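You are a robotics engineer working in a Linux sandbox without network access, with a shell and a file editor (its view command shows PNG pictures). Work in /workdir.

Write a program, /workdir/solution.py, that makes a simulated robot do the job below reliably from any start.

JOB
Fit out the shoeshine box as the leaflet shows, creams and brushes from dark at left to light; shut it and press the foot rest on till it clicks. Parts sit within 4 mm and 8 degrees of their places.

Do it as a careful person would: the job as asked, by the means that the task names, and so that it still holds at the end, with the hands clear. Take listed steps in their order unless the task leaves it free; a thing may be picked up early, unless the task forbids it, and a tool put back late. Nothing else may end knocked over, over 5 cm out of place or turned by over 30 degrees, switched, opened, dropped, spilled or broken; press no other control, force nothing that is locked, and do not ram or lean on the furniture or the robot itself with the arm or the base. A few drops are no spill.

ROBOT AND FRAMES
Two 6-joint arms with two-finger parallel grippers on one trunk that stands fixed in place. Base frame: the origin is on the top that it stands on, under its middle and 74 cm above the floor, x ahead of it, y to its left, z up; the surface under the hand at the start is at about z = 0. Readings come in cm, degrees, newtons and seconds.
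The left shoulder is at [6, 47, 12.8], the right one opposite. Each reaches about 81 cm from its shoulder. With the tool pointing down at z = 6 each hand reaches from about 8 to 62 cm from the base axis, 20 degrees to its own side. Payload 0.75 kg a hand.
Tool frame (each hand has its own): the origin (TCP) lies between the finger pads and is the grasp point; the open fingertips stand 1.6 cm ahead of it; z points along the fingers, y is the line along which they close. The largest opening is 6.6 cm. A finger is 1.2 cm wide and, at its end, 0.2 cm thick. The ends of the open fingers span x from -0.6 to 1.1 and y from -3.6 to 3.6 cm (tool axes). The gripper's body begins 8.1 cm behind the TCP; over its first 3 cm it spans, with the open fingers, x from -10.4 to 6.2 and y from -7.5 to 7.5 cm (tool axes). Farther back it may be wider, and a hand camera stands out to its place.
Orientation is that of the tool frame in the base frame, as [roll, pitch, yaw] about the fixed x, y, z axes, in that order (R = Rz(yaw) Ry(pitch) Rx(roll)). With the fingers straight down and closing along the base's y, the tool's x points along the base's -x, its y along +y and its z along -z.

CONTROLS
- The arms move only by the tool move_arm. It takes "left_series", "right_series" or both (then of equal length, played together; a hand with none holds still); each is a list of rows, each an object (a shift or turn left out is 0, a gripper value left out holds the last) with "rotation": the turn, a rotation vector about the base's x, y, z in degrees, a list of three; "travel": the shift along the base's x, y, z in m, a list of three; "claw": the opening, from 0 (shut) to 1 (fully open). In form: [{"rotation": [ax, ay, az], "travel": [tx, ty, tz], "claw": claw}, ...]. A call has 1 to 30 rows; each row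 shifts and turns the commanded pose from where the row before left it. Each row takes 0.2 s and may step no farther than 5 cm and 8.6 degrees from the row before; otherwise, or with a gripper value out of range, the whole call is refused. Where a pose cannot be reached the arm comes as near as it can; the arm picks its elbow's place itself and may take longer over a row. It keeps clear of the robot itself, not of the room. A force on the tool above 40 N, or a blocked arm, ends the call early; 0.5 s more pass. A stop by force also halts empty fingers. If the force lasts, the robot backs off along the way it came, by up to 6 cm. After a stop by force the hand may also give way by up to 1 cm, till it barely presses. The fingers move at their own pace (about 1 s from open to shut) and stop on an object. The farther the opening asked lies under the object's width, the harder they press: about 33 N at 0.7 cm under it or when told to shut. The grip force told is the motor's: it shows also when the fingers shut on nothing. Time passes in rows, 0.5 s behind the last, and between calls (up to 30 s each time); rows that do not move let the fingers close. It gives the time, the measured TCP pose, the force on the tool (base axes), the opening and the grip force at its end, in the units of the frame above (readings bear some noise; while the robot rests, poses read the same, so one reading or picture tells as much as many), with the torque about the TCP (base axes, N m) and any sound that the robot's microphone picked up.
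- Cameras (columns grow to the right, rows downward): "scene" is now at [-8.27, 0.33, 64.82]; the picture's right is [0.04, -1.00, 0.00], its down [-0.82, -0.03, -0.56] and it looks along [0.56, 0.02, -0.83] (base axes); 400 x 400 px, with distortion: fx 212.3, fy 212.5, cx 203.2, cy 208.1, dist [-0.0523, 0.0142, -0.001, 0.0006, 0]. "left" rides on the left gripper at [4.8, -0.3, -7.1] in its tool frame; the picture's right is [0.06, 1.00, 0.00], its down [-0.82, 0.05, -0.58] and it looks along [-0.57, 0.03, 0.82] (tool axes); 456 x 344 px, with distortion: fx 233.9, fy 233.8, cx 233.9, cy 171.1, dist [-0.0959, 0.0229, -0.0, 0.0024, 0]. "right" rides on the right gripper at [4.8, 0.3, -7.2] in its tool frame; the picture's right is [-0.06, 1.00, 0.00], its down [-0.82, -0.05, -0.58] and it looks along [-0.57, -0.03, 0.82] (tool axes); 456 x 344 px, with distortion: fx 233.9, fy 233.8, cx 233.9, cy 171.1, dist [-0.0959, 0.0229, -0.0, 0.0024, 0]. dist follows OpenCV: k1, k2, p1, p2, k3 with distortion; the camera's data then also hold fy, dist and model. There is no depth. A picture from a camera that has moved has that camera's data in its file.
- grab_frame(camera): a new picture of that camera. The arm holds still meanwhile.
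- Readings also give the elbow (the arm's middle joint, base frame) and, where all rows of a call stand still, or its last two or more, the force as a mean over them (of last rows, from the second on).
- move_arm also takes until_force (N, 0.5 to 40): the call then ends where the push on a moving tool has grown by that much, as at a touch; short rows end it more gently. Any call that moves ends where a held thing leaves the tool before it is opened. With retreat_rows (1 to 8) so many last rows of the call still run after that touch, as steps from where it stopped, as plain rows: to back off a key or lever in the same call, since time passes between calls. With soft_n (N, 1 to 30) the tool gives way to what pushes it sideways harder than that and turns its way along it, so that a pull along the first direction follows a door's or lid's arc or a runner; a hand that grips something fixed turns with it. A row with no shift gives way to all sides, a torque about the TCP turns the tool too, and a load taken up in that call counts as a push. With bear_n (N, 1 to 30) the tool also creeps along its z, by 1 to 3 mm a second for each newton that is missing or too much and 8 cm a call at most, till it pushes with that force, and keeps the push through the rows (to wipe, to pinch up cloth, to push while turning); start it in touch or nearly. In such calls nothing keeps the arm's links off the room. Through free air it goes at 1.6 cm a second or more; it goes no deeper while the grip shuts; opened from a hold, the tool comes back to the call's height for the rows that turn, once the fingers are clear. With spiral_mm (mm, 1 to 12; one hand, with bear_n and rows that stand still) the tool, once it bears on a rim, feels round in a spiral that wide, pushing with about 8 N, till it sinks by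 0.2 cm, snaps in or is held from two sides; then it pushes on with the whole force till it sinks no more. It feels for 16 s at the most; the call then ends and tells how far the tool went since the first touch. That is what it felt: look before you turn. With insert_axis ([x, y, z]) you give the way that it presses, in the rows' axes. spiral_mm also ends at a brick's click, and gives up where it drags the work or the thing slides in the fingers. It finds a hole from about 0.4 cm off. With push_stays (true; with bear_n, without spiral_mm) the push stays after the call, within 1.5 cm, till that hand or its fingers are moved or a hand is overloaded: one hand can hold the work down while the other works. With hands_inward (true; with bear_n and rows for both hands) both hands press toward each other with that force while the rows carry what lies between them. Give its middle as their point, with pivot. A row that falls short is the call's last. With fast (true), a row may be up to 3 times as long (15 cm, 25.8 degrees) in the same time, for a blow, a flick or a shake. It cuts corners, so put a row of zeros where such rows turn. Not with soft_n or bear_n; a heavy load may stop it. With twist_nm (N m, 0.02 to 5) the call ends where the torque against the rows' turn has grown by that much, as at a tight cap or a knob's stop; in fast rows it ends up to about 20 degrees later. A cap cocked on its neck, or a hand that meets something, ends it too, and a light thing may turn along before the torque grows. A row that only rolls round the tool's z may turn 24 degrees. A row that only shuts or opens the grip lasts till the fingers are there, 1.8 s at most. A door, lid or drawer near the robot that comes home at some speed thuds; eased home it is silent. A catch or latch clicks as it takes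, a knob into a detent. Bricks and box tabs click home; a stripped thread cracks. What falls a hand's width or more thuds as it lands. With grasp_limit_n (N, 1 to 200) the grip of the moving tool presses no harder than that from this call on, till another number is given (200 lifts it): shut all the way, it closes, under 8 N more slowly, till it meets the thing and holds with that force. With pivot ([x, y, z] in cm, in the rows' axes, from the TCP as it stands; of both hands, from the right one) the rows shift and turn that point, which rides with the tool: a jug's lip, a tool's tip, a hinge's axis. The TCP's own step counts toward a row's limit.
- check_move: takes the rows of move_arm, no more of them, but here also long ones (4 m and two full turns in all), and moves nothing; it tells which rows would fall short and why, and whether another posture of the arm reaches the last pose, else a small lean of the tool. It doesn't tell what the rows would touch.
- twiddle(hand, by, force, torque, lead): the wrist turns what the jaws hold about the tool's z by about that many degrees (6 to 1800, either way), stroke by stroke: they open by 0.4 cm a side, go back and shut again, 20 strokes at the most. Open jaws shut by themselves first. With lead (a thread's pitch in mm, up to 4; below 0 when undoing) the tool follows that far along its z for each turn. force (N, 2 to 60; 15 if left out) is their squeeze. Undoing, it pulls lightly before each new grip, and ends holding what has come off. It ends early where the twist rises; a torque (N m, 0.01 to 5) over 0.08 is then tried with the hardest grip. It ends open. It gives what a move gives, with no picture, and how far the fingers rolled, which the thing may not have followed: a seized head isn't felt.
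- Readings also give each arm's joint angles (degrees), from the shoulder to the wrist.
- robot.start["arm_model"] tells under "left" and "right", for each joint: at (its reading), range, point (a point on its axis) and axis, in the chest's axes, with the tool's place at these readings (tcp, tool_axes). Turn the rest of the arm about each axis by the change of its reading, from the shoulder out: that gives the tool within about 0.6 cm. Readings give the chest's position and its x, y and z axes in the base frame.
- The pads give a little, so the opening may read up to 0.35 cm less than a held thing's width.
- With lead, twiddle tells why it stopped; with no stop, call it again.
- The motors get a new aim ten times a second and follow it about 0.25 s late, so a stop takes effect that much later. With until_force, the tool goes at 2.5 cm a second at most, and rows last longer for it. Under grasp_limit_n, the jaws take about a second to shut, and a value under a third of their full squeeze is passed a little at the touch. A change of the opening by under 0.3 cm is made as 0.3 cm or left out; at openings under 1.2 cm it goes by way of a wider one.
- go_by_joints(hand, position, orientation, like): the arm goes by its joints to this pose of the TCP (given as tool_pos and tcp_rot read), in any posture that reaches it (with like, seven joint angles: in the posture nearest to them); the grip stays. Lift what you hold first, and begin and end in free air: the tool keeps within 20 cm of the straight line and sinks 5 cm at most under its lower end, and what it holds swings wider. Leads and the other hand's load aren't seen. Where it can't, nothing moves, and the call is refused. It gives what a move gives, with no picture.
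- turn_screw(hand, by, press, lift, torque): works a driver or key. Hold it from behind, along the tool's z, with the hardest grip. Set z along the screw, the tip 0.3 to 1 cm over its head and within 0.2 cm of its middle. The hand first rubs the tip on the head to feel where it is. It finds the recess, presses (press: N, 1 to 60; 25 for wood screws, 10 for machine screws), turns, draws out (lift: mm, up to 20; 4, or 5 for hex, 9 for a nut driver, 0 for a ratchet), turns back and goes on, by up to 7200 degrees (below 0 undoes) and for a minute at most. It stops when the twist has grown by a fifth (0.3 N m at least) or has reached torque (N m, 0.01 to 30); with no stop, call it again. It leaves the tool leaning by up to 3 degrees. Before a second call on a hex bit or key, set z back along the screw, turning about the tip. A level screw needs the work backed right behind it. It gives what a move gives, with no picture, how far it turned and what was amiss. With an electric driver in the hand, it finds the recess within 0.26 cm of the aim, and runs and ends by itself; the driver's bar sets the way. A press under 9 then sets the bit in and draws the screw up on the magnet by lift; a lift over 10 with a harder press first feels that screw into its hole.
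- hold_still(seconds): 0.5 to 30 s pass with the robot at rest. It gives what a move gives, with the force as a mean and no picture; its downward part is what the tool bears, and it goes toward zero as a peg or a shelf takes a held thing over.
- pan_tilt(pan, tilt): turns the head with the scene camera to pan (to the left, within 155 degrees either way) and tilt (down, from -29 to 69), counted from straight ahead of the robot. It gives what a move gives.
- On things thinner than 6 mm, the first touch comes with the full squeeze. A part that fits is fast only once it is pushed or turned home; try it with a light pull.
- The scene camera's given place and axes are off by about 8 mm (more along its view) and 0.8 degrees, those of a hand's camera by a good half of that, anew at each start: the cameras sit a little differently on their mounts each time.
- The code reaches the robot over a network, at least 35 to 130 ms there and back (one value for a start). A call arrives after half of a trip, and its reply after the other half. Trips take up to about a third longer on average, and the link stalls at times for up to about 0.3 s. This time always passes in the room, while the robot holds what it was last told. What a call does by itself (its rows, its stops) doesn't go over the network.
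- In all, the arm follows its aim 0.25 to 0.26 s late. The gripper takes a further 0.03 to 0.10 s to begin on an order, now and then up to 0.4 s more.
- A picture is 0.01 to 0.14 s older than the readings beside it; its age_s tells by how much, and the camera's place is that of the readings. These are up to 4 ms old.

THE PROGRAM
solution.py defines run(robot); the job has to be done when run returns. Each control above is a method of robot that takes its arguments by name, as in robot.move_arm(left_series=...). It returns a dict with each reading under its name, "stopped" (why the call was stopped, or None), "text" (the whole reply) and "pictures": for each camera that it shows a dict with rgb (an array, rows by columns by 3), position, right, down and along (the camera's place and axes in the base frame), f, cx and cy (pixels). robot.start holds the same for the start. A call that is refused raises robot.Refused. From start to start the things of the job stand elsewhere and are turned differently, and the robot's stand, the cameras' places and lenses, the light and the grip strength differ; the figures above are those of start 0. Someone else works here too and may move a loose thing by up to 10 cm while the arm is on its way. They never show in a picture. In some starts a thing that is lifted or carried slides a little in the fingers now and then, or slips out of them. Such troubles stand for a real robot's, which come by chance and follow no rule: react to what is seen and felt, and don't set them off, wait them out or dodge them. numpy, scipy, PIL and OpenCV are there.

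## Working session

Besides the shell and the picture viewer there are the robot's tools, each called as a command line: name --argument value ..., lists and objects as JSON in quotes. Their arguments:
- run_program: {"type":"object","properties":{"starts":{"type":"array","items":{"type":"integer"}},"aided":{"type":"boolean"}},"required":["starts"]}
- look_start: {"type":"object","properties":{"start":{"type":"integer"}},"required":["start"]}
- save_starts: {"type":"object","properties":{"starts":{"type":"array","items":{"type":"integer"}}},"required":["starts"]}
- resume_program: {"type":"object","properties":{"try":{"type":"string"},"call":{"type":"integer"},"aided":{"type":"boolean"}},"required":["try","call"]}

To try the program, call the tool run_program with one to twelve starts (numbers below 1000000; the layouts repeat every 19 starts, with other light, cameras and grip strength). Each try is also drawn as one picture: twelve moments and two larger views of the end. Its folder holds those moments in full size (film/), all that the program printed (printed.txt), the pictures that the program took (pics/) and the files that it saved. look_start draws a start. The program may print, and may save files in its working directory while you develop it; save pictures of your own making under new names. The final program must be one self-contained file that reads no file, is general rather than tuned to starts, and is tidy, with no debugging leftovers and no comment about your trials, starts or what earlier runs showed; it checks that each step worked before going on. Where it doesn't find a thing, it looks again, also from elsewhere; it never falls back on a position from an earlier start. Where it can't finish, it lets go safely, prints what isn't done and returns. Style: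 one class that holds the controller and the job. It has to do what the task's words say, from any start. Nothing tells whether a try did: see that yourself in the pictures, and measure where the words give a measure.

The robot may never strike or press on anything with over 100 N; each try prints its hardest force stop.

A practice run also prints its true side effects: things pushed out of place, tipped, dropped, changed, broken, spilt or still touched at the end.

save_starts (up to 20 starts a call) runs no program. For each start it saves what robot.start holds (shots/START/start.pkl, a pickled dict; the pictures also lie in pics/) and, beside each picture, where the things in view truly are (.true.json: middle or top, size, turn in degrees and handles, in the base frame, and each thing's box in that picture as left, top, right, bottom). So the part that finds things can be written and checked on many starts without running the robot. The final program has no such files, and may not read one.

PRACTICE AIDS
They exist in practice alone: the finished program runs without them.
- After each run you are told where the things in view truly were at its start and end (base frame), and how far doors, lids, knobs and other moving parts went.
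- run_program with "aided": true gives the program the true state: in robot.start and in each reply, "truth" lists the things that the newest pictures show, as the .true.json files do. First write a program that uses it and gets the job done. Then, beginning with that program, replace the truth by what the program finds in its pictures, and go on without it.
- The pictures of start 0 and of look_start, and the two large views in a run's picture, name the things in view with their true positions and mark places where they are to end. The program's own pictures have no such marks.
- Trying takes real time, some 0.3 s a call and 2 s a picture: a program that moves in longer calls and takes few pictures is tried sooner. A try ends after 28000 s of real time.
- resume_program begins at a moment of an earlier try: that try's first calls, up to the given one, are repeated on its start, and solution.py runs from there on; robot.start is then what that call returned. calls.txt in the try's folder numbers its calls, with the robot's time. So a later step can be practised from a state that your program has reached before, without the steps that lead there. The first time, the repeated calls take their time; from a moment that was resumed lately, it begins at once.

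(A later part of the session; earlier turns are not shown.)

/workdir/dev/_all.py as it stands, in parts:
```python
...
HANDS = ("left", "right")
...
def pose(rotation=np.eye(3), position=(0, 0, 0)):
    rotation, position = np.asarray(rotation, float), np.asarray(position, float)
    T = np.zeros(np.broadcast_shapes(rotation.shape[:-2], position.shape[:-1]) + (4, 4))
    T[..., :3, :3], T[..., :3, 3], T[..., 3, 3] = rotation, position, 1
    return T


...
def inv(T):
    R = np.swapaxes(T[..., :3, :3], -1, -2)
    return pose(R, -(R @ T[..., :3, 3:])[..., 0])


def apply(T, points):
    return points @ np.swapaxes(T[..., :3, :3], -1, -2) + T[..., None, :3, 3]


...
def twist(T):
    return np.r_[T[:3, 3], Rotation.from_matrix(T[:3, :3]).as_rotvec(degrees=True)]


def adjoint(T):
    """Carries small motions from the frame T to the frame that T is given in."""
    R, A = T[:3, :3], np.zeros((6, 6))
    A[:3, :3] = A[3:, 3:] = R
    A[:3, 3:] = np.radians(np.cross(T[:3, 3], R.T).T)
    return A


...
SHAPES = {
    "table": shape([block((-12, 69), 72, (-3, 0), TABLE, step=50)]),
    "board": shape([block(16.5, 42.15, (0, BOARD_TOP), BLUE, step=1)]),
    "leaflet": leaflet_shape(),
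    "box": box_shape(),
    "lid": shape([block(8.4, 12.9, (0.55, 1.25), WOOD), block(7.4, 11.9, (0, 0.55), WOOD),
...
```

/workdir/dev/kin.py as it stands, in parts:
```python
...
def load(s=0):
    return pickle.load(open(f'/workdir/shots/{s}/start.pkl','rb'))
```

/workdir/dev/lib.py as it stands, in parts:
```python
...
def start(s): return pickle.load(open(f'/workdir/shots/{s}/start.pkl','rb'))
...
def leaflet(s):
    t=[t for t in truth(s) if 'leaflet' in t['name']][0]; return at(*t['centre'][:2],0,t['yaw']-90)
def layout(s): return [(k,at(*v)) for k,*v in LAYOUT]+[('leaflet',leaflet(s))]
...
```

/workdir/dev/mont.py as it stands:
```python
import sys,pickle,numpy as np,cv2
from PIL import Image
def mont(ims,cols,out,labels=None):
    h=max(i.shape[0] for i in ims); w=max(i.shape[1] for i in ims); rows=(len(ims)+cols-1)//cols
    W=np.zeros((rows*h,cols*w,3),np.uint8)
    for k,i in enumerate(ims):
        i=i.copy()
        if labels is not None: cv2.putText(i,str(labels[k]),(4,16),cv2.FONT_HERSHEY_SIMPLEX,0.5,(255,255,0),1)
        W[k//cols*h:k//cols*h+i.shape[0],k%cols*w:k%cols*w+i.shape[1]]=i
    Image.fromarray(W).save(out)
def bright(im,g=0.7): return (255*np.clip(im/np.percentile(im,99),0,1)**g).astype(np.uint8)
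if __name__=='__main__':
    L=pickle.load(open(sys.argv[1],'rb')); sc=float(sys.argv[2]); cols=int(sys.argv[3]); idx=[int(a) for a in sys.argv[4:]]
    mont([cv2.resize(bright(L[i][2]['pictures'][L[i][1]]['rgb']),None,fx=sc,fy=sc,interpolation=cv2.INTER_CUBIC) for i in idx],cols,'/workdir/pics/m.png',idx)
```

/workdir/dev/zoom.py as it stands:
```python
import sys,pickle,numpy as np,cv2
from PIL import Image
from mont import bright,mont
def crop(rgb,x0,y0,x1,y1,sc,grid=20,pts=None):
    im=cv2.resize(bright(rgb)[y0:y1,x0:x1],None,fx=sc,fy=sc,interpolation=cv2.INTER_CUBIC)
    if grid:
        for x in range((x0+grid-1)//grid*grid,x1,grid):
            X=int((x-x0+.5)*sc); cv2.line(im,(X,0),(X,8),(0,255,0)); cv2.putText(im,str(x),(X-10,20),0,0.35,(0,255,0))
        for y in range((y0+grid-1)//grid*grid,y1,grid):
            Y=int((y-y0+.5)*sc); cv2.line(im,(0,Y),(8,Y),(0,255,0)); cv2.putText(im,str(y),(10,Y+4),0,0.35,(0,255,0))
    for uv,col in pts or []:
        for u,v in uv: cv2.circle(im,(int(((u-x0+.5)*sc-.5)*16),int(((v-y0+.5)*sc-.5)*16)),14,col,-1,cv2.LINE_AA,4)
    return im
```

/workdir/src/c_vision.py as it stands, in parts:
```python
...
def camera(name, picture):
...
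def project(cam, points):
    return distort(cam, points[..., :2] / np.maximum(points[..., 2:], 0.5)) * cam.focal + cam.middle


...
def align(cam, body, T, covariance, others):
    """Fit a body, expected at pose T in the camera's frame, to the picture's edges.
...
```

```bash
cd /workdir; cat src/c_vision.py dev/lib.py dev/t2.py
```

```text
# ------------------------------------------------------------------ vision

# Log colours are handled as brightness and two opponent hues.
OPPONENT = np.array([(1 / 3, 1 / 3, 1 / 3), (0.9, 0, -0.9), (-0.6, 1.2, -0.6)], np.float32).T
DARK_OFFSET = 14
# For each colour: the mean of these three, then their spread. The last row is UNKNOWN.
COLOURS = np.array([
    (4.80, -0.35, 0.00, 0.25, 0.08, 0.05),
    (5.20, 0.50, 0.10, 0.25, 0.10, 0.05),
    (4.40, 0.75, -0.10, 0.45, 0.20, 0.07),
    (4.95, 0.50, 0.10, 0.40, 0.13, 0.06),
    (3.85, 0.00, 0.00, 0.40, 0.13, 0.07),
    (4.50, 0.80, -0.15, 0.35, 0.20, 0.07),
    (5.40, 0.05, 0.00, 0.20, 0.10, 0.05),
    (5.30, 0.22, 0.06, 0.20, 0.10, 0.05),
    (4.30, 0.00, 0.00, 0.30, 0.10, 0.06),
    (4.35, 1.10, -0.70, 0.35, 0.30, 0.20),
    (4.80, 0.75, 0.03, 0.35, 0.20, 0.07),
    (4.90, 0.90, 0.25, 0.40, 0.30, 0.15),
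    (5.15, 0.05, 0.02, 0.35, 0.10, 0.05),
    (3.90, 0.00, 0.00, 0.40, 0.10, 0.06),
    (4.80, 0.30, 0.00, 0.70, 0.50, 0.20)], np.float32)


def camera(name, picture):
    rgb = picture["rgb"].astype(np.float32) + DARK_OFFSET
    grey = rgb.mean(2)
    smooth = (cv2.GaussianBlur(grey, (0, 0), 0.5)[..., None]
              + cv2.GaussianBlur(rgb - grey[..., None], (0, 0), 0.9))
    axes = Rotation.from_matrix(np.c_[picture["right"], picture["down"], picture["along"]])
    return SimpleNamespace(
        name=name, image=np.maximum(smooth, 5), size=np.array(grey.shape[::-1]), tint=np.zeros(3),
        focal=np.array([picture["f"], picture.get("fy", picture["f"])]),
        middle=np.array([picture["cx"], picture["cy"]]),
        lens=np.array(picture.get("dist", np.zeros(5)), float),
        given=pose(axes.as_matrix(), picture["position"]))


def distort(cam, m):
    k1, k2, p1, p2, k3 = cam.lens
    x, y = m[..., 0], m[..., 1]
    r2 = np.minimum(x * x + y * y, 4)
    radial = 1 + r2 * (k1 + r2 * (k2 + r2 * k3))
    return np.stack([x * radial + 2 * p1 * x * y + p2 * (r2 + 2 * x * x),
                     y * radial + 2 * p2 * x * y + p1 * (r2 + 2 * y * y)], -1)


def project(cam, points):
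    return distort(cam, points[..., :2] / np.maximum(points[..., 2:], 0.5)) * cam.focal + cam.middle


def rays(cam, pixels):
    m = wanted = (pixels - cam.middle) / cam.focal
    for _ in range(5):
        m = m + wanted - distort(cam, m)
    return unit(np.c_[m, np.ones(len(m))])


def in_picture(cam, points, margin=3):
    pixels = project(cam, points)
    return (points[..., 2] > 2) & ((pixels > margin) & (pixels < cam.size - 1 - margin)).all(-1)


def cast(items, directions):
    """Distance, colour and normal where rays first meet a list of (shape, pose)."""
    depth = np.full(len(directions), 1e3)
    colour, normal = np.full(len(directions), UNKNOWN), np.zeros((len(directions), 3))
    for body, T in items:
        eye, R = inv(T)[:3, 3], T[:3, :3]
        among = rays_near(directions, apply(T, body.centre)[0], norm(body.half))
        local = directions[among] @ R
        for part in body.seen if len(among) else ():
            near = rays_near(local, part.centre - eye, part.radius)
            if not len(near):
                continue
            rate = local[near] @ part.planes[:, :3].T + 1e-12
            t = -(part.planes[:, :3] @ eye + part.planes[:, 3]) / rate
            entries = np.where(rate < 0, t, -1e9)
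            first, index = entries.max(1), among[near]
            hit = (first > 0) & (first < np.where(rate > 0, t, 1e9).min(1)) & (first < depth[index])
            index = index[hit]
            depth[index], colour[index] = first[hit], part.colour
            normal[index] = part.planes[entries[hit].argmax(1), :3] @ R.T
    return depth, colour, normal


def rays_near(directions, centre, radius):
    along = directions @ centre
    return np.nonzero((centre @ centre - along ** 2 < radius ** 2) & (along > -radius))[0]


def trace(cam, body, T, others):
    """The edges of a body that should show: points, pixels, normals, colours, Jacobian."""
    point, direction, face_a, face_b = np.swapaxes(body.samples, 0, 1)
    to_eye = inv(T)[:3, 3] - point
    a, b = (face_a * to_eye).sum(1), (face_b * to_eye).sum(1)
    crease = (a > 0) & (b > 0) & ((face_a * face_b).sum(1) < 0.6)
    keep = ((a * b < 0) | crease) & in_picture(cam, apply(T, point))
    point, direction = point[keep], direction[keep]
    seen = apply(T, point)
    pixel = project(cam, seen)
    rates = np.stack([project(cam, apply(T, point + 0.01 * e)) - pixel for e in np.eye(3)], -1) * 100
    tangent = np.einsum("nij,nj->ni", rates, direction)
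    normal = unit(tangent)[:, ::-1] * (-1, 1)
    sides = rays(cam, np.r_[pixel - 0.3 * normal, pixel + 0.3 * normal])
    depth, colour, facing = (v.reshape(2, len(pixel), *v.shape[1:])
                             for v in cast([(body, T), *others], sides))
    shows = ((colour[0] != colour[1]) | ((facing[0] * facing[1]).sum(1) < 0.8)
             | (np.abs(depth[0] - depth[1]) > 0.6))
    keep = (shows & (np.abs(depth.min(0) - norm(seen)) < 0.15 + 0.005 * norm(seen))
            & (norm(tangent) > 0.25 * cam.focal[0] / norm(seen)))
    if body.seen[0].colour != ROBOT:
        keep &= (colour != ROBOT).all(0)
    slope = np.einsum("nij,ni->nj", rates, normal)
    return SimpleNamespace(pixel=pixel[keep], normal=normal[keep], colour=colour[:, keep],
                           length=norm(tangent[keep]),
                           jacobian=np.c_[slope, np.radians(np.cross(point, slope))][keep])


def contrasts(cam, edges, reach):
    """How strongly the expected change of colour shows at offsets across each edge."""
    offsets = np.arange(-reach - 1, reach + 1.01, 0.5)
    profile = 0
    for aside in (-1.2, 0, 1.2):
        start = edges.pixel + aside * edges.normal[:, ::-1] * (1, -1)
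        p = (start[:, None] + offsets[:, None] * edges.normal[:, None]).astype(np.float32)
        profile += cv2.remap(cam.image, p[..., 0], p[..., 1], cv2.INTER_LINEAR,
                             borderMode=cv2.BORDER_REPLICATE) / 3
    profile = (np.log(profile) if reach > 5 else profile / profile.mean(1, keepdims=True)) @ OPPONENT
    change = 0.5 * (profile[:, 4:] - profile[:, :-4]) + profile[:, 3:-1] - profile[:, 1:-3]
    a, b = edges.colour
    known = (a != UNKNOWN) & (b != UNKNOWN) & (norm(COLOURS[b, :3] - COLOURS[a, :3]) > 0.3)
    size = norm(change)
    match = np.einsum("nok,nk->no", change, unit(COLOURS[b, :3] - COLOURS[a, :3]))
    contrast = np.where(known[:, None], 0.8 * np.maximum(match, 0) + 0.2 * size * (match > -0.3 * size), size)
    return offsets[2:-2], contrast, np.where(known, 1.0, 0.6) * np.minimum(edges.length * 0.1, 1)


def saturate(contrast):
    return contrast ** 2 / (contrast ** 2 + 0.04)


def search(J, offsets, contrast, weight, rounds=5, tries=1200):
    """Cross-entropy search for the best fit, with a unit Gaussian prior."""
    gain = saturate(contrast)
    gain = ((gain - 0.7 * gain.mean(1, keepdims=True)) * weight[:, None]).astype(np.float32)
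    random, mean, spread = np.random.default_rng(0), np.zeros(6), np.eye(6)
    for _ in range(rounds):
        u = np.r_[[mean], random.multivariate_normal(mean, spread, tries)]
        blur = max(1.0, 0.5 * np.sqrt(((J @ spread) * J).sum(1).mean()))
        index = np.clip(np.round((u @ J.T - offsets[0]) * 2).astype(int), 0, len(offsets) - 1)
        score = cv2.GaussianBlur(gain, (0, 0), blur, sigmaY=0.01)[np.arange(len(J)), index].sum(1)
        best = u[np.argsort(0.15 * (u ** 2).sum(1) - 100 * score / (weight.sum() + 10))[:tries // 25]]
        mean, spread = best.mean(0), 1.3 * np.cov(best.T) + 1e-6 * np.eye(6)
    return mean


def refine(J, offsets, contrast, weight, u, widths):
    """Robust least squares onto the nearest contrast peaks; gives the data's information."""
    a, b, c = contrast[:, :-2], contrast[:, 1:-1], contrast[:, 2:]
    is_peak = (b > a) & (b >= c)
    order = np.argsort(-b * is_peak, 1)[:, :5]
    place = offsets[1:-1] + 0.25 * (a - c) / np.minimum(a - 2 * b + c, -1e-6) * is_peak
    place, height = (np.take_along_axis(v, order, 1) for v in (place, saturate(b * is_peak)))
    step = np.zeros(6)
    for width in widths:
        share = height * np.exp(-0.5 * ((place - (J @ step)[:, None]) / width) ** 2)
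        share *= (weight / (3 * width ** 2) / (share.sum(1) + 0.15))[:, None]
        information = (J.T * share.sum(1)) @ J
        step = np.linalg.solve(information + np.eye(6), J.T @ (share * place).sum(1) - u)
    found = (height * np.exp(-0.5 * (place - (J @ step)[:, None]) ** 2)).max(1)
    return u + step, information, found


def align(cam, body, T, covariance, others):
    """Fit a body, expected at pose T in the camera's frame, to the picture's edges.

    The result's small motion is root @ u, where u has a unit Gaussian prior."""
    values, vectors = np.linalg.eigh(covariance)
    root, u = vectors * np.sqrt(np.maximum(values, 1e-10)), np.zeros(6)
    edges = trace(cam, body, T, others)
    if len(edges.pixel) < 12:
        return None
    J = edges.jacobian @ root
    doubt = np.percentile(norm(J), 80)
    if doubt > 1.5:
        u = search(J, *contrasts(cam, edges, int(min(3 * doubt + 4, 40))))
    for reach, widths in ((6, (2.2, 2.2, 1.6, 1.6, 1.2)), (4, (1.5, 1.2, 1, 0.8, 0.8, 0.8)))[int(doubt < 0.7):]:
        if u.any():
            edges = trace(cam, body, T @ motion(root @ u), others)
        if len(edges.pixel) < 12:
            return None
        offsets, contrast, weight = contrasts(cam, edges, reach)
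        u, information, edges.found = refine(edges.jacobian @ root, offsets, contrast, weight, u, widths)
    return SimpleNamespace(root=root, u=u, information=information, pose=T @ motion(root @ u),
                           quality=edges.found @ weight / weight.sum(), amount=weight.sum(), edges=edges)


def hues(cam, pixels):
    column, row = np.round(pixels).astype(int).T
    return np.log(cam.image[row, column]) @ OPPONENT - cam.tint


def likelihood(values, colour):
    """Log density of colour values, with a floor for whatever is not modelled."""
    mean, spread = COLOURS[colour, :3], COLOURS[colour, 3:]
    return np.log(np.exp(-0.5 * (((values - mean) / spread) ** 2).sum(-1)) / spread.prod(-1) + 8)


def grid(low, high, step):
    return np.stack(np.meshgrid(*(np.arange(a, b, step) for a, b in zip(low, high))), -1)


def balance(cam, items):
    """Estimate the picture's exposure and colour cast from the things that are known."""
    pixels = grid((4, 4), cam.size - 4, 8).reshape(-1, 2)
    colour = cast(items, rays(cam, pixels))[1]
    known = (colour != UNKNOWN) & (colour != ROBOT)
    pixels, mean, spread = pixels[known], COLOURS[colour[known], :3], COLOURS[colour[known], 3:]
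    for slack in (3, 2, 1.5, 1):
        error = hues(cam, pixels) - mean
        weight = np.exp(-0.5 * ((error / spread / slack) ** 2).sum(1))[:, None] / spread ** 2
        cam.tint = cam.tint + (weight * error).sum(0) / (weight.sum(0) + 100)


def evidence(cam, body, T, others):
    """How much better the colours fit with the body than without: the sum, and the pixels."""
    corners = apply(T, body.centre + body.half * np.array(list(np.ndindex(2, 2, 2))) * 2 - body.half)
    pixels = np.clip(project(cam, corners), 0, cam.size - 1)
    low, high = pixels.min(0), pixels.max(0)
    step = max(1, round(np.sqrt(np.prod(high - low) / 1500)))
    pixels = grid(np.ceil(low), high, step).reshape(-1, 2)
    directions = rays(cam, pixels)
    depth, colour, _ = cast([(body, T)], directions)
    pixels, directions, depth, colour = (v[colour != UNKNOWN] for v in (pixels, directions, depth, colour))
    behind, other, _ = cast(others, directions)
    shows = (depth < behind) & (other != ROBOT)
    values = hues(cam, pixels[shows])
    gain = likelihood(values, colour[shows]) - likelihood(values, other[shows])
    return gain.sum() * step ** 2, shows.sum() * step ** 2
import sys,pickle,json,time,glob,os
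_src=''.join(open(f).read() for f in sorted(glob.glob('/workdir/src/[a-y]_*.py')))
open('/workdir/dev/_all.py','w').write(_src)
exec(compile(_src,'/workdir/dev/_all.py','exec'))
from zoom import crop
from mont import mont
np.set_printoptions(precision=2,suppress=True,linewidth=220)
def start(s): return pickle.load(open(f'/workdir/shots/{s}/start.pkl','rb'))
def truth(s): return json.load(open(f'/workdir/shots/{s}/pics/000_scene.true.json'))['things']
LAYOUT=[('table',0,0,0,0),('board',50.5,3.85,0,0),('box',47,-.5,.9,0),('lid',50.5,-29.8,.9,90),('long divider',63,-1,.9,0),('short divider',39,21,.9,90),('short divider',39,26,.9,90),('short divider',39,31,.9,90),('black cream',49,30.5,.9,0),('brown cream',49,38.5,.9,0),('white cream',49,22.5,.9,0),('black brush',63.2,37.5,.9,0),('cream brush',56,37.5,.9,0),('dauber',56.5,21,.9,0),('dauber',56.5,27,.9,0),('shoe horn',39,39,.9,0),('foot rest',63.3,23.1,.9,0)]
def leaflet(s):
    t=[t for t in truth(s) if 'leaflet' in t['name']][0]; return at(*t['centre'][:2],0,t['yaw']-90)
def layout(s): return [(k,at(*v)) for k,*v in LAYOUT]+[('leaflet',leaflet(s))]
def draw(rgb,fits,box=None,sc=1):
    pts=[]
    for f in fits:
        if f is not None: e=f.edges; pts+=[(e.pixel[e.found>0.4],(0,255,0)),(e.pixel[e.found<=0.4],(255,0,255))]
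    return crop(rgb,*(box or (0,0,rgb.shape[1],rgb.shape[0])),sc,0,pts)
from lib import *
ims=[]
for s in (0,2,4):
    st=start(s); cam=camera('scene',st['pictures']['scene']); Lo=layout(s); W=inv(cam.given)
    items=lambda W,skip: [(SHAPES[k],W@T) for i,(k,T) in enumerate(Lo) if i not in skip]
    both=shape([SHAPES['board'].solids[0]]); T=W@Lo[1][1]; A=adjoint(inv(T))
    t=time.time(); f=align(cam,SHAPES['board'],T,A@np.diag(np.array([.6,.6,1,.8,.8,.8])**2)@A.T,items(W,[1])); W=f.pose@inv(Lo[1][1]); print(f.quality,f.amount,twist(inv(cam.given)@inv(W)),time.time()-t)
    F=[f]+[align(cam,SHAPES[k],W@T,np.diag(np.array([.1,.1,.1,.1,.1,.1])**2),items(W,[i])) for i,(k,T) in enumerate(Lo) if i>1]
    print([(k,round(f.quality,2)) for (k,T),f in zip(Lo[1:],F) if f])
    ims.append(draw(st['pictures']['scene']['rgb'],F,(60,135,330,320),2.8))
mont(ims[:2],2,'../pics/m.png')
```

View /workdir/start0/pics/000_scene.png

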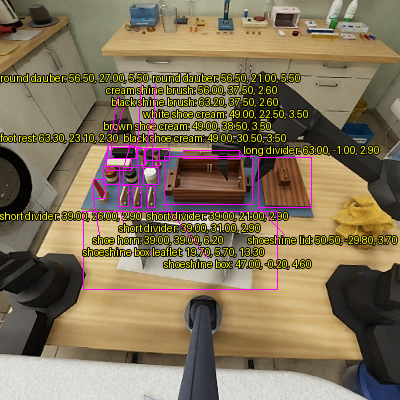

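```bash
cd /workdir; cat solution.py; cat dev/zoom.py dev/mont.py dev/plot.py; cat shots/0/pics/000_scene.true.json | python3 -c "
import json,sys
d=json.load(sys.stdin)
for t in d['things']: print(t)
"; python3 -c "
import pickle
s=pickle.load(open('shots/0/start.pkl','rb'))
print(s.keys()); print(s['pictures']['left'].keys())"
```

```text
"""Fit out the shoeshine box with two arms.

Lengths are in cm and angles in degrees; poses are 4 x 4 matrices. One Kalman
filter holds the poses of all things and the errors of the arms and cameras.
It is fed by fitting the edges of small solid models to the pictures. Grasps,
hand-overs and paths are searched against the same models.
"""
from functools import lru_cache
from types import SimpleNamespace

import cv2
import numpy as np
from scipy.spatial import ConvexHull
from scipy.spatial.transform import Rotation

HANDS = ("left", "right")
OTHER = {"left": "right", "right": "left"}
X, Y, Z = np.eye(3)


# ---------------------------------------------------------------- geometry

def pose(rotation=np.eye(3), position=(0, 0, 0)):
    rotation, position = np.asarray(rotation, float), np.asarray(position, float)
    T = np.zeros(np.broadcast_shapes(rotation.shape[:-2], position.shape[:-1]) + (4, 4))
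    T[..., :3, :3], T[..., :3, 3], T[..., 3, 3] = rotation, position, 1
    return T


def turn(axis, degrees):
    """Rotation matrices about the coordinate axis 0, 1 or 2."""
    angle = np.radians(degrees)
    R = np.zeros(np.shape(angle) + (3, 3))
    i, j = (axis + 1) % 3, (axis + 2) % 3
    R[..., axis, axis] = 1
    R[..., i, i] = R[..., j, j] = np.cos(angle)
    R[..., j, i], R[..., i, j] = np.sin(angle), -np.sin(angle)
    return R


def at(x=0.0, y=0.0, z=0.0, yaw=0.0):
    return pose(turn(2, yaw), (x, y, z))


def inv(T):
    R = np.swapaxes(T[..., :3, :3], -1, -2)
    return pose(R, -(R @ T[..., :3, 3:])[..., 0])


def apply(T, points):
    return points @ np.swapaxes(T[..., :3, :3], -1, -2) + T[..., None, :3, 3]


def shifted(T, step):
    return pose(position=step) @ T


def motion(v):
    """The pose of a small motion: a shift and a rotation vector."""
    return pose(Rotation.from_rotvec(v[3:], degrees=True).as_matrix(), v[:3])


def twist(T):
    return np.r_[T[:3, 3], Rotation.from_matrix(T[:3, :3]).as_rotvec(degrees=True)]


def adjoint(T):
    """Carries small motions from the frame T to the frame that T is given in."""
    R, A = T[:3, :3], np.zeros((6, 6))
    A[:3, :3] = A[3:, 3:] = R
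    A[:3, 3:] = np.radians(np.cross(T[:3, 3], R.T).T)
    return A


def unit(v):
    return v / np.maximum(norm(v), 1e-9)[..., None]


def norm(v):
    return np.linalg.norm(v, axis=-1)


def angle_between(a, b):
    return np.degrees(np.arccos(np.clip((unit(a) * unit(b)).sum(-1), -1, 1)))


# -------------------------------------------------------------- kinematics

CRANK = 11.23  # the elbow sits this far ahead of the upper arm's beam


def arm_geometry(model, chest):
    """Link lengths and joint ranges; the listed third joint does not move."""
    points, moving = np.array(model["point"]), [0, 1, 3, 4, 5, 6]
    return SimpleNamespace(
        shoulder=points[1] + chest, upper=norm(points[3] - points[1]),
        fore=norm(points[5] - points[3]), hand=norm(model["tcp"] - points[5]),
        low=np.array(model["range"])[moving, 0], high=np.array(model["range"])[moving, 1])


def links(arm, q):
    """Poses of the upper arm, the forearm and the tool for joint angles q."""
    R1 = turn(2, q[..., 0]) @ turn(1, q[..., 1])
    R2 = R1 @ turn(1, q[..., 2] - 90)
    R3 = R2 @ turn(0, q[..., 3]) @ turn(1, q[..., 4]) @ turn(0, q[..., 5]) @ turn(1, 90)
    elbow = arm.shoulder + arm.upper * R1 @ turn(1, CRANK)[:, 2]
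    tip = elbow + arm.fore * R2[..., 0] + arm.hand * R3[..., 2]
    return pose(R1, arm.shoulder), pose(R2, elbow), pose(R3, tip)


def solve(arm, T):
    """Joint angles for tool poses, with the elbow up and the wrist bent down."""
    wrist = T[..., :3, 3] - arm.hand * T[..., :3, 2] - arm.shoulder
    azimuth = np.degrees(np.arctan2(wrist[..., 1], wrist[..., 0]))
    cosine = (norm(wrist) ** 2 - arm.upper ** 2 - arm.fore ** 2) / (2 * arm.upper * arm.fore)
    bend = np.arccos(np.clip(cosine, -1, 1))
    slope = (np.arctan2(norm(wrist[..., :2]), wrist[..., 2])
             - np.arctan2(arm.fore * np.sin(bend), arm.upper + arm.fore * np.cos(bend)))
    shoulder, elbow = np.degrees(slope) - CRANK, np.degrees(bend) + CRANK
    forearm = turn(2, azimuth) @ turn(1, shoulder + elbow - 90)
    M = np.swapaxes(forearm, -1, -2) @ T[..., :3, :3] @ turn(1, -90)
    hand = (np.arctan2(M[..., 1, 0], -M[..., 2, 0]), np.arccos(np.clip(M[..., 0, 0], -1, 1)),
            np.arctan2(M[..., 0, 1], M[..., 0, 2]))
    return np.stack([azimuth, shoulder, elbow, *np.degrees(hand)], -1)
import pickle,time
def setup(robot):
    st=robot.start; A={h:arm_geometry(st['arm_model'][h],np.array(st['chest position'])) for h in HANDS}
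    rd=lambda r,h: pose(Rotation.from_euler('xyz',r[h+'_tcp_rot'],degrees=True).as_matrix(),r[h+'_tool_pos'])
    cmd={h:rd(st,h) for h in HANDS}; u={h:solve(A[h],cmd[h]) for h in HANDS}; q=dict(u); log=[]
    def send(U,tag,**kw):
        rows={}
        for h in U:
            rows[h+'_series']=[]
            for v in U[h]:
                T=links(A[h],v)[2]; rows[h+'_series'].append({'travel':((T[:3,3]-cmd[h][:3,3])/100).tolist(),'rotation':twist(T@inv(cmd[h]))[3:].tolist()}); cmd[h]=T; u[h]=v
        r=robot.move_arm(**rows,**kw)
        if r['stopped'] or 'reach' in r['text']: print(r['text'][:300])
        for h in HANDS: q[h]=solve(A[h],rd(r,h))
        log.append((tag,dict(u),dict(q),r))
    def go(Q,n): send({h:list(np.linspace(u[h],Q[h],n+1)[1:])+[Q[h]] for h in Q},'go')
    go({h:u[h]*[1,0,0,1,1,1]+[0,0,65,0,0,0] for h in HANDS},12)
    Q={'left':np.array([-30,38,45,10,85,40.]),'right':np.array([30,38,45,15,80,30.])}
    go({h:Q[h]*[1,0,0,1,1,1]+[0,0,65,0,0,0] for h in HANDS},28)
    go(Q,15)
    k={75:0,20:1}.get(int(st['left_tool_pos'][1]),2) if st['right_tool_pos'][0]<30 or st['left_tool_pos'][1]<50 else 2
    return A,u,q,send,Q,log,k
def run(robot):
    A,u,q,send,Q,log,k=setup(robot)
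    rs=np.random.RandomState(0); d=np.array([.25,.85,.7,.2,.3,.25]); fk=lambda h,v: links(A[h],v)[2]
    side={h:np.sign(u[h]-q[h]) for h in HANDS}; lead={h:u[h]-q[h]-side[h]*d*.7 for h in HANDS}
    def drive(P,tag,gain=1):
        U={}
        for h in P:
            U[h]=[]; last=q[h]
            for v in P[h]:
                side[h]=np.where(abs(v-last)>.1,np.sign(v-last),side[h]); last=v; U[h].append(v+lead[h]+side[h]*d*.7)
        send(U,tag)
        for h in P: lead[h]=lead[h]+gain*(u[h]-q[h]-side[h]*d*.7-lead[h])
    for trial in range(12):
        mode=trial%3; G={}
        for h,s in(('left',1),('right',-1)):
            lean=[0,30][trial//3%2]; R=turn(0,s*-lean)@turn(2,s*90 if lean else 0)@turn(1,180)
            G[h]=pose(R,(45+lean/10+.5*rs.randn(),s*(14.5-lean/3)+.5*rs.randn(),15))
        P={h:list(np.linspace(q[h],solve(A[h],shifted(G[h],3*Z)),20)[1:]) for h in HANDS}
        drive(P,('go',))
        drive({h:[solve(A[h],shifted(G[h],z*Z)) for z in(2.6,2.2,1.8,1.5)] for h in HANDS},(trial,mode,-1,{h:shifted(G[h],1.5*Z) for h in G}))
        ts={h:side[h][0] for h in HANDS}; zl=1.5
        for it,z in enumerate([1.2,.9,.6,.45,.3,.3,.3,0,-.6]):
            Gz={h:shifted(G[h],z*Z) for h in G}; tag=(trial,mode,it,Gz)
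            if mode==0: drive({h:[solve(A[h],Gz[h])] for h in HANDS},tag,.7)
            else:
                U={}
                for h in HANDS:
                    T=fk(h,q[h]); C=fk(h,u[h]); e=(G[h][:3,3]+(zl-3)*Z)-apply(T@inv(G[h]),(G[h][:3,3]-3*Z)[None])[0]
                    t=turn(2,q[h][0])[:,1]; step=e*[.8,.8,.4]+(z-zl)*Z
                    if abs(e@t)>.04:
                        s=np.sign(e@t); step=step+t*(s-ts[h])*(.18 if mode==1 else .26); ts[h]=s
                    U[h]=[solve(A[h],shifted(C,step))]
                send(U,tag)
            zl=z
    pickle.dump(log,open('log.pkl','wb'))
import sys,pickle,numpy as np,cv2
from PIL import Image
from mont import bright,mont
def crop(rgb,x0,y0,x1,y1,sc,grid=20,pts=None):
    im=cv2.resize(bright(rgb)[y0:y1,x0:x1],None,fx=sc,fy=sc,interpolation=cv2.INTER_CUBIC)
    if grid:
        for x in range((x0+grid-1)//grid*grid,x1,grid):
            X=int((x-x0+.5)*sc); cv2.line(im,(X,0),(X,8),(0,255,0)); cv2.putText(im,str(x),(X-10,20),0,0.35,(0,255,0))
        for y in range((y0+grid-1)//grid*grid,y1,grid):
            Y=int((y-y0+.5)*sc); cv2.line(im,(0,Y),(8,Y),(0,255,0)); cv2.putText(im,str(y),(10,Y+4),0,0.35,(0,255,0))
    for uv,col in pts or []:
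        for u,v in uv: cv2.circle(im,(int(((u-x0+.5)*sc-.5)*16),int(((v-y0+.5)*sc-.5)*16)),14,col,-1,cv2.LINE_AA,4)
    return im
import sys,pickle,numpy as np,cv2
from PIL import Image
def mont(ims,cols,out,labels=None):
    h=max(i.shape[0] for i in ims); w=max(i.shape[1] for i in ims); rows=(len(ims)+cols-1)//cols
    W=np.zeros((rows*h,cols*w,3),np.uint8)
    for k,i in enumerate(ims):
        i=i.copy()
        if labels is not None: cv2.putText(i,str(labels[k]),(4,16),cv2.FONT_HERSHEY_SIMPLEX,0.5,(255,255,0),1)
        W[k//cols*h:k//cols*h+i.shape[0],k%cols*w:k%cols*w+i.shape[1]]=i
    Image.fromarray(W).save(out)
def bright(im,g=0.7): return (255*np.clip(im/np.percentile(im,99),0,1)**g).astype(np.uint8)
if __name__=='__main__':
    L=pickle.load(open(sys.argv[1],'rb')); sc=float(sys.argv[2]); cols=int(sys.argv[3]); idx=[int(a) for a in sys.argv[4:]]
    mont([cv2.resize(bright(L[i][2]['pictures'][L[i][1]]['rgb']),None,fx=sc,fy=sc,interpolation=cv2.INTER_CUBIC) for i in idx],cols,'/workdir/pics/m.png',idx)
import numpy as np,cv2
from PIL import Image
COL=[(255,0,0),(0,160,0),(0,0,255),(200,140,0),(200,0,200),(0,170,170),(0,0,0)]
def plot(series,w=520,h=330,title='',lim=None,dash=None):
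    im=np.full((h,w,3),255,np.uint8); al=np.concatenate([np.ravel(s) for s in series+(dash or [])]); lo,hi=lim or (al.min(),al.max()); hi+=1e-6
    st=10**np.floor(np.log10((hi-lo)/2))
    for v in np.arange(np.ceil(lo/st)*st,hi,st):
        y=int(h-10-(v-lo)/(hi-lo)*(h-20)); cv2.line(im,(0,y),(w,y),(225,225,225)); cv2.putText(im,'%.2g'%v,(0,y),0,.35,(0,0,0))
    for grp,dots in((dash or [],0),(series,1)):
      for k,s in enumerate(grp):
        p=np.c_[25+np.arange(len(s))/len(s)*(w-30),h-10-(np.array(s)-lo)/(hi-lo)*(h-20)].astype(np.int32)
        cv2.polylines(im,[p],False,COL[k] if dots else tuple(int(c*.3+178) for c in COL[k]),1,cv2.LINE_AA)
        if dots:
            for a in p: cv2.circle(im,tuple(map(int,a)),1,COL[k],-1)
    cv2.putText(im,title,(40,12),0,.45,(0,0,0)); return im
def save(ims,cols,out='/workdir/pics/m.png'):
    while len(ims)%cols: ims.append(ims[0]*0+255)
    Image.fromarray(np.vstack([np.hstack(ims[i:i+cols]) for i in range(0,len(ims),cols)])).save(out)
{'name': 'long divider', 'centre': [63.0, -1.0, 2.9], 'size': [23.8, 2.0, 4.0], 'yaw': 90.0, 'tilt': 0, 'foot_top_z': [0.9, 4.9], 'box': [183, 150, 239, 158]}
{'name': 'short divider', 'centre': [39.0, 21.0, 2.9], 'size': [0.6, 7.0, 4.0], 'yaw': 90.0, 'tilt': 0, 'foot_top_z': [0.9, 4.9], 'box': [147, 186, 154, 207]}
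{'name': 'short divider', 'centre': [39.0, 26.0, 2.9], 'size': [0.6, 7.0, 4.0], 'yaw': 90.0, 'tilt': 0, 'foot_top_z': [0.9, 4.9], 'box': [133, 186, 141, 207]}
{'name': 'short divider', 'centre': [39.0, 31.0, 2.9], 'size': [0.6, 7.0, 4.0], 'yaw': 90.0, 'tilt': 0, 'foot_top_z': [0.9, 4.9], 'box': [119, 185, 128, 206]}
{'name': 'black shoe cream', 'centre': [49.0, 30.5, 3.5], 'size': [4.7, 4.7, 5.2], 'yaw': 90.0, 'tilt': 0, 'foot_top_z': [0.9, 6.1], 'box': [123, 167, 138, 184]}
{'name': 'brown shoe cream', 'centre': [49.0, 38.5, 3.5], 'size': [4.7, 4.7, 5.2], 'yaw': 90.0, 'tilt': 0, 'foot_top_z': [0.9, 6.1], 'box': [103, 166, 119, 184]}
{'name': 'white shoe cream', 'centre': [49.0, 22.5, 3.5], 'size': [4.7, 4.7, 5.2], 'yaw': 90.0, 'tilt': 0, 'foot_top_z': [0.9, 6.1], 'box': [143, 167, 158, 184]}
{'name': 'black shine brush', 'centre': [63.2, 37.5, 2.6], 'size': [10.0, 4.0, 3.4], 'yaw': 90.0, 'tilt': 0, 'foot_top_z': [0.9, 4.3], 'box': [111, 147, 136, 158]}
{'name': 'cream shine brush', 'centre': [56.0, 37.5, 2.6], 'size': [10.0, 4.0, 3.4], 'yaw': 90.0, 'tilt': 0, 'foot_top_z': [0.9, 4.3], 'box': [106, 158, 131, 170]}
{'name': 'round dauber', 'centre': [56.5, 21.0, 5.5], 'size': [2.5, 2.5, 9.1], 'yaw': 90.0, 'tilt': 0, 'foot_top_z': [0.9, 10.0], 'box': [152, 149, 159, 165]}
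{'name': 'round dauber', 'centre': [56.5, 27.0, 5.5], 'size': [2.5, 2.5, 9.1], 'yaw': 90.0, 'tilt': 0, 'foot_top_z': [0.9, 10.0], 'box': [137, 148, 145, 165]}
{'name': 'shoe horn', 'centre': [39.0, 39.0, 6.2], 'size': [0.4, 3.0, 10.5], 'yaw': 90.0, 'tilt': 0, 'foot_top_z': [0.9, 11.4], 'box': [93, 179, 105, 198]}
{'name': 'shoeshine lid', 'centre': [50.5, -29.8, 3.7], 'size': [25.8, 16.8, 5.5], 'yaw': 180.0, 'tilt': 0, 'foot_top_z': [0.9, 6.4], 'box': [258, 157, 311, 207]}
{'name': 'foot rest', 'centre': [63.3, 23.1, 2.3], 'size': [11.3, 5.2, 2.7], 'yaw': 90.0, 'tilt': 0, 'foot_top_z': [0.9, 3.6], 'box': [144, 148, 169, 160]}
{'name': 'shoeshine box leaflet', 'centre': [19.7, 5.7, 13.3], 'size': [42.0, 19.3, 26.5], 'yaw': 84.0, 'tilt': 0, 'foot_top_z': [0.0, 26.5], 'box': [83, 211, 277, 289]}
{'name': 'shoeshine box', 'centre': [47.0, -0.2, 4.6], 'size': [32.4, 16.8, 7.4], 'yaw': 90.0, 'tilt': 0, 'foot_top_z': [0.9, 8.3], 'box': [164, 156, 252, 204]}
dict_keys(['stopped', 'text', 'clock', 'left_tool_pos', 'left_tcp_rot', 'left_wrist_force', 'left_ft_torque', 'left_gripper_width', 'left_gripper_force', 'left_joint angles', 'left_elbow', 'right_tool_pos', 'right_tcp_rot', 'right_wrist_force', 'right_ft_torque', 'right_gripper_width', 'right_gripper_force', 'right_joint angles', 'right_elbow', 'chest position', 'chest axes', 'head pan, tilt', 'pictures', 'arm_model'])
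dict_keys(['position', 'right', 'down', 'along', 'f', 'cx', 'cy', 'fy', 'dist', 'model', 'age_s', 'rgb'])
```

```bash
cd /workdir/dev; python3 mont.py ../runs/006_start0/log.pkl 1.0 3 0 2 5 7 10 14 16 18 20; python3 - <<'E'
import pickle
L=pickle.load(open('/workdir/runs/006_start0/log.pkl','rb'))
print([(i,l[0],l[1]) for i,l in enumerate(L)])
L=pickle.load(open('/workdir/runs/007_start0/log.pkl','rb'))
print([(i,l[0],l[1]) for i,l in enumerate(L)])
L=pickle.load(open('/workdir/runs/005_start0/log.pkl','rb'))
print([(i,l[0],l[1]) for i,l in enumerate(L)])
E
```

```text
[(0, '', 'right'), (1, '', 'right'), (2, '', 'right'), (3, '', 'right'), (4, '', 'right'), (5, '', 'right'), (6, '', 'right'), (7, '', 'right'), (8, '', 'right'), (9, '', 'left'), (10, '', 'left'), (11, '', 'left'), (12, '', 'left'), (13, '', 'left'), (14, '', 'left'), (15, '', 'left'), (16, '', 'left'), (17, '', 'left'), (18, '', 'left'), (19, '', 'left'), (20, '', 'left'), (21, '', 'left'), (22, '', 'scene')]
[(0, ('roll', 120), 'left'), (1, ('roll', 75), 'left'), (2, ('roll', 30), 'left'), (3, ('roll', -15), 'left'), (4, ('roll', -60), 'left'), (5, ('claw', 0.75), 'right'), (6, ('claw', 0.5), 'right'), (7, ('claw', 0.25), 'right'), (8, ('claw', 0.1), 'right'), (9, ('claw', 0), 'right'), (10, ('roll', -60), 'left'), (11, ('roll', -15), 'left'), (12, ('roll', 30), 'left'), (13, '', 'scene'), (14, ('claw', 0.5), 'left'), (15, ('claw', 0.1), 'left'), (16, ('claw', 0), 'left'), (17, ('claw', 1), 'left'), (18, ('step', np.float64(0.0)), None), (19, ('step', np.float64(0.5)), None), (20, ('step', np.float64(1.0)), None), (21, ('step', np.float64(1.5)), None), (22, ('step', np.float64(2.0)), None), (23, ('step', np.float64(2.5)), None), (24, ('step', np.float64(3.0)), None), (25, ('step', np.float64(2.5)), None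), (26, ('step', np.float64(2.0)), None), (27, ('step', np.float64(1.5)), None), (28, ('step', np.float64(1.0)), None), (29, ('step', np.float64(0.5)), None), (30, ('step', np.float64(0.0)), None), (31, ('step', np.float64(-0.5)), None), (32, ('step', np.float64(-1.0)), None), (33, ('step', np.float64(-1.5)), None), (34, ('step', np.float64(-2.0)), None), (35, ('step', np.float64(-2.5)), None), (36, ('step', np.float64(-3.0)), None), (37, ('step', np.float64(-2.5)), None), (38, ('step', np.float64(-2.0)), None), (39, ('step', np.float64(-1.5)), None), (40, ('step', np.float64(-1.0)), None), (41, ('step', np.float64(-0.5)), None), (42, ('step', np.float64(0.0)), None), (43, ('step', np.float64(0.5)), None), (44, ('step', np.float64(1.0)), None), (45, ('step', 1), None), (46, ('step', 1), None), (47, ('step', -1), None), (48, ('step', -1), None), (49, ('step', 1), None), (50, ('step', 0.8), None), (51, ('step', 1.1), None), (52, ('step', 1.2), None), (53, ('step', 1.3), None), (54, ('step', 1.4), None), (55, ('step', 1.4), None), (56, ('step', 1.4), None), (57, ('step', 1.4), None)]
[(0, '', 'right'), (1, '', 'right'), (2, '', 'right'), (3, '', 'right'), (4, '', 'right'), (5, '', 'right'), (6, '', 'left'), (7, '', 'left'), (8, '', 'left'), (9, '', 'left'), (10, '', 'left'), (11, '', 'left')]
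```

View /workdir/pics/m.png

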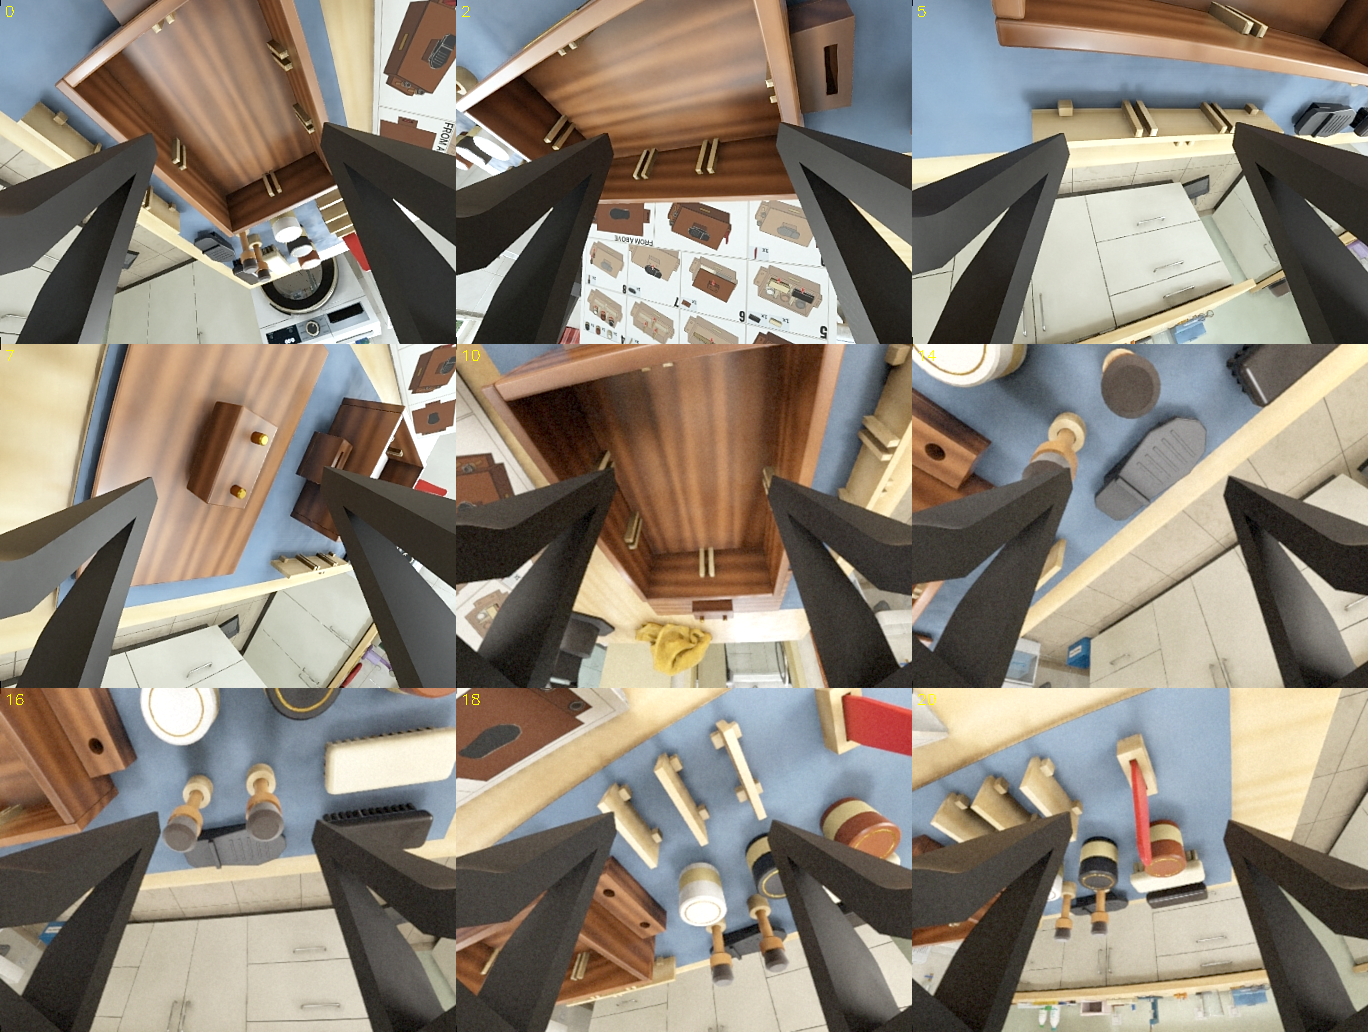

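```bash
cd /workdir/dev; cat > l1.py <<'E'
from lib import *
import b_tmp
E
rm l1.py; cat > l1.py <<'E'
from lib import *
def scene_cam(s):
    st=start(s); cam=camera('scene',st['pictures']['scene']); Lo=layout(s)[:-1]; W=inv(cam.given)
    T=W@Lo[1][1]; A=adjoint(inv(T))
    f=align(cam,SHAPES['board'],T,A@np.diag(np.array([.6,.6,1,.8,.8,.8])**2)@A.T,[(SHAPES[k],W@T) for i,(k,T) in enumerate(Lo) if i!=1]); return st,cam,f.pose@inv(Lo[1][1])
if __name__=='__main__':
    ims=[]
    for s in (0,3,5,8):
        st,cam,W=scene_cam(s); T=W@leaflet(s); print(s,twist(leaflet(s)))
        px=project(cam,apply(T,SHAPES['leaflet'].samples[:,0]))
        ims.append(crop(st['pictures']['scene']['rgb'],50,190,330,330,2.4,0,[(px,(255,0,255))]))
    mont(ims,2,'../pics/m.png')
    for s in range(19):
        st=start(s)
        print(s,[ (twist(inv(pose(Rotation.from_euler('xyz',st[h+'_tcp_rot'],degrees=True).as_matrix(),st[h+'_tool_pos']))@camera(h,st['pictures'][h]).given)) for h in HANDS], round(st['pictures']['left']['f']),round(st['pictures']['scene']['f']))
    print(np.array(st['arm_model']['left']['range']).T)
E
python3 l1.py
```

```text
0 [19.7  5.7  0.   0.   0.  -6. ]
3 [19.4 11.5  0.   0.   0.   4. ]
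5 [20.6  4.3  0.   0.   0.  -4. ]
8 [20.9 13.5  0.   0.   0.   2. ]
0 [array([  4.8 ,  -0.24,  -7.21, -28.15, -26.55,  83.59]), array([  4.75,   0.25,  -7.12, -26.92, -28.63,  90.21])] 234 212
1 [array([  4.82,  -0.34,  -7.19, -28.02, -26.34,  83.69]), array([  4.69,   0.3 ,  -7.12, -26.81, -28.48,  90.3 ])] 234 190
2 [array([  4.8 ,  -0.23,  -7.15, -28.05, -26.46,  83.6 ]), array([  4.75,   0.23,  -7.1 , -26.9 , -28.51,  90.12])] 234 192
3 [array([  4.72,  -0.36,  -7.18, -28.1 , -26.39,  83.63]), array([  4.73,   0.32,  -7.11, -26.94, -28.52,  90.17])] 234 173
4 [array([  4.72,  -0.3 ,  -7.2 , -28.18, -26.42,  83.61]), array([  4.79,   0.32,  -7.13, -26.94, -28.43,  90.21])] 234 182
5 [array([  4.8 ,  -0.3 ,  -7.06, -28.02, -26.4 ,  83.6 ]), array([  4.79,   0.33,  -7.08, -26.77, -28.5 ,  90.11])] 234 182
6 [array([  4.72,  -0.2 ,  -7.16, -28.1 , -26.47,  83.75]), array([  4.8 ,   0.3 ,  -7.13, -26.8 , -28.55,  90.32])] 234 164
7 [array([  4.81,  -0.29,  -7.17, -27.99, -26.45,  83.51]), array([  4.71,   0.26,  -7.12, -26.78, -28.59,  90.06])] 234 180
8 [array([  4.82,  -0.25,  -7.18, -28.02, -26.38,  83.56]), array([  4.75,   0.22,  -7.1 , -26.83, -28.55,  90.17])] 234 211
9 [array([  4.67,  -0.33,  -7.17, -28.04, -26.44,  83.61]), array([  4.77,   0.34,  -7.14, -26.91, -28.57,  90.18])] 234 216
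10 [array([  4.76,  -0.22,  -7.17, -27.99, -26.49,  83.63]), array([  4.81,   0.26,  -7.11, -26.8 , -28.58,  90.19])] 234 206
11 [array([  4.71,  -0.31,  -7.18, -28.1 , -26.49,  83.6 ]), array([  4.72,   0.33,  -7.13, -27.  , -28.6 ,  90.12])] 234 177
12 [array([  4.7 ,  -0.28,  -7.16, -28.16, -26.48,  83.63]), array([  4.76,   0.33,  -7.13, -26.96, -28.55,  90.24])] 234 168
13 [array([  4.78,  -0.31,  -7.17, -28.08, -26.46,  83.59]), array([  4.72,   0.25,  -7.15, -26.83, -28.51,  90.18])] 234 167
14 [array([  4.71,  -0.21,  -7.16, -28.1 , -26.51,  83.61]), array([  4.78,   0.28,  -7.15, -26.86, -28.53,  90.17])] 234 209
15 [array([  4.8 ,  -0.23,  -7.17, -28.15, -26.45,  83.49]), array([  4.78,   0.27,  -7.12, -26.89, -28.58,  90.15])] 234 182
16 [array([  4.81,  -0.31,  -7.18, -28.1 , -26.53,  83.7 ]), array([  4.7 ,   0.26,  -7.13, -26.91, -28.55,  90.26])] 234 221
17 [array([  4.72,  -0.35,  -7.2 , -27.98, -26.4 ,  83.69]), array([  4.69,   0.31,  -7.12, -26.79, -28.52,  90.21])] 234 216
18 [array([  4.75,  -0.36,  -7.19, -28.13, -26.4 ,  83.64]), array([  4.71,   0.33,  -7.1 , -26.96, -28.5 ,  90.21])] 234 188
[[-175. -104.    0.    2. -175. -105. -175.]
 [ 175.   70.    0.  178.  175.  126.  175.]]
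```

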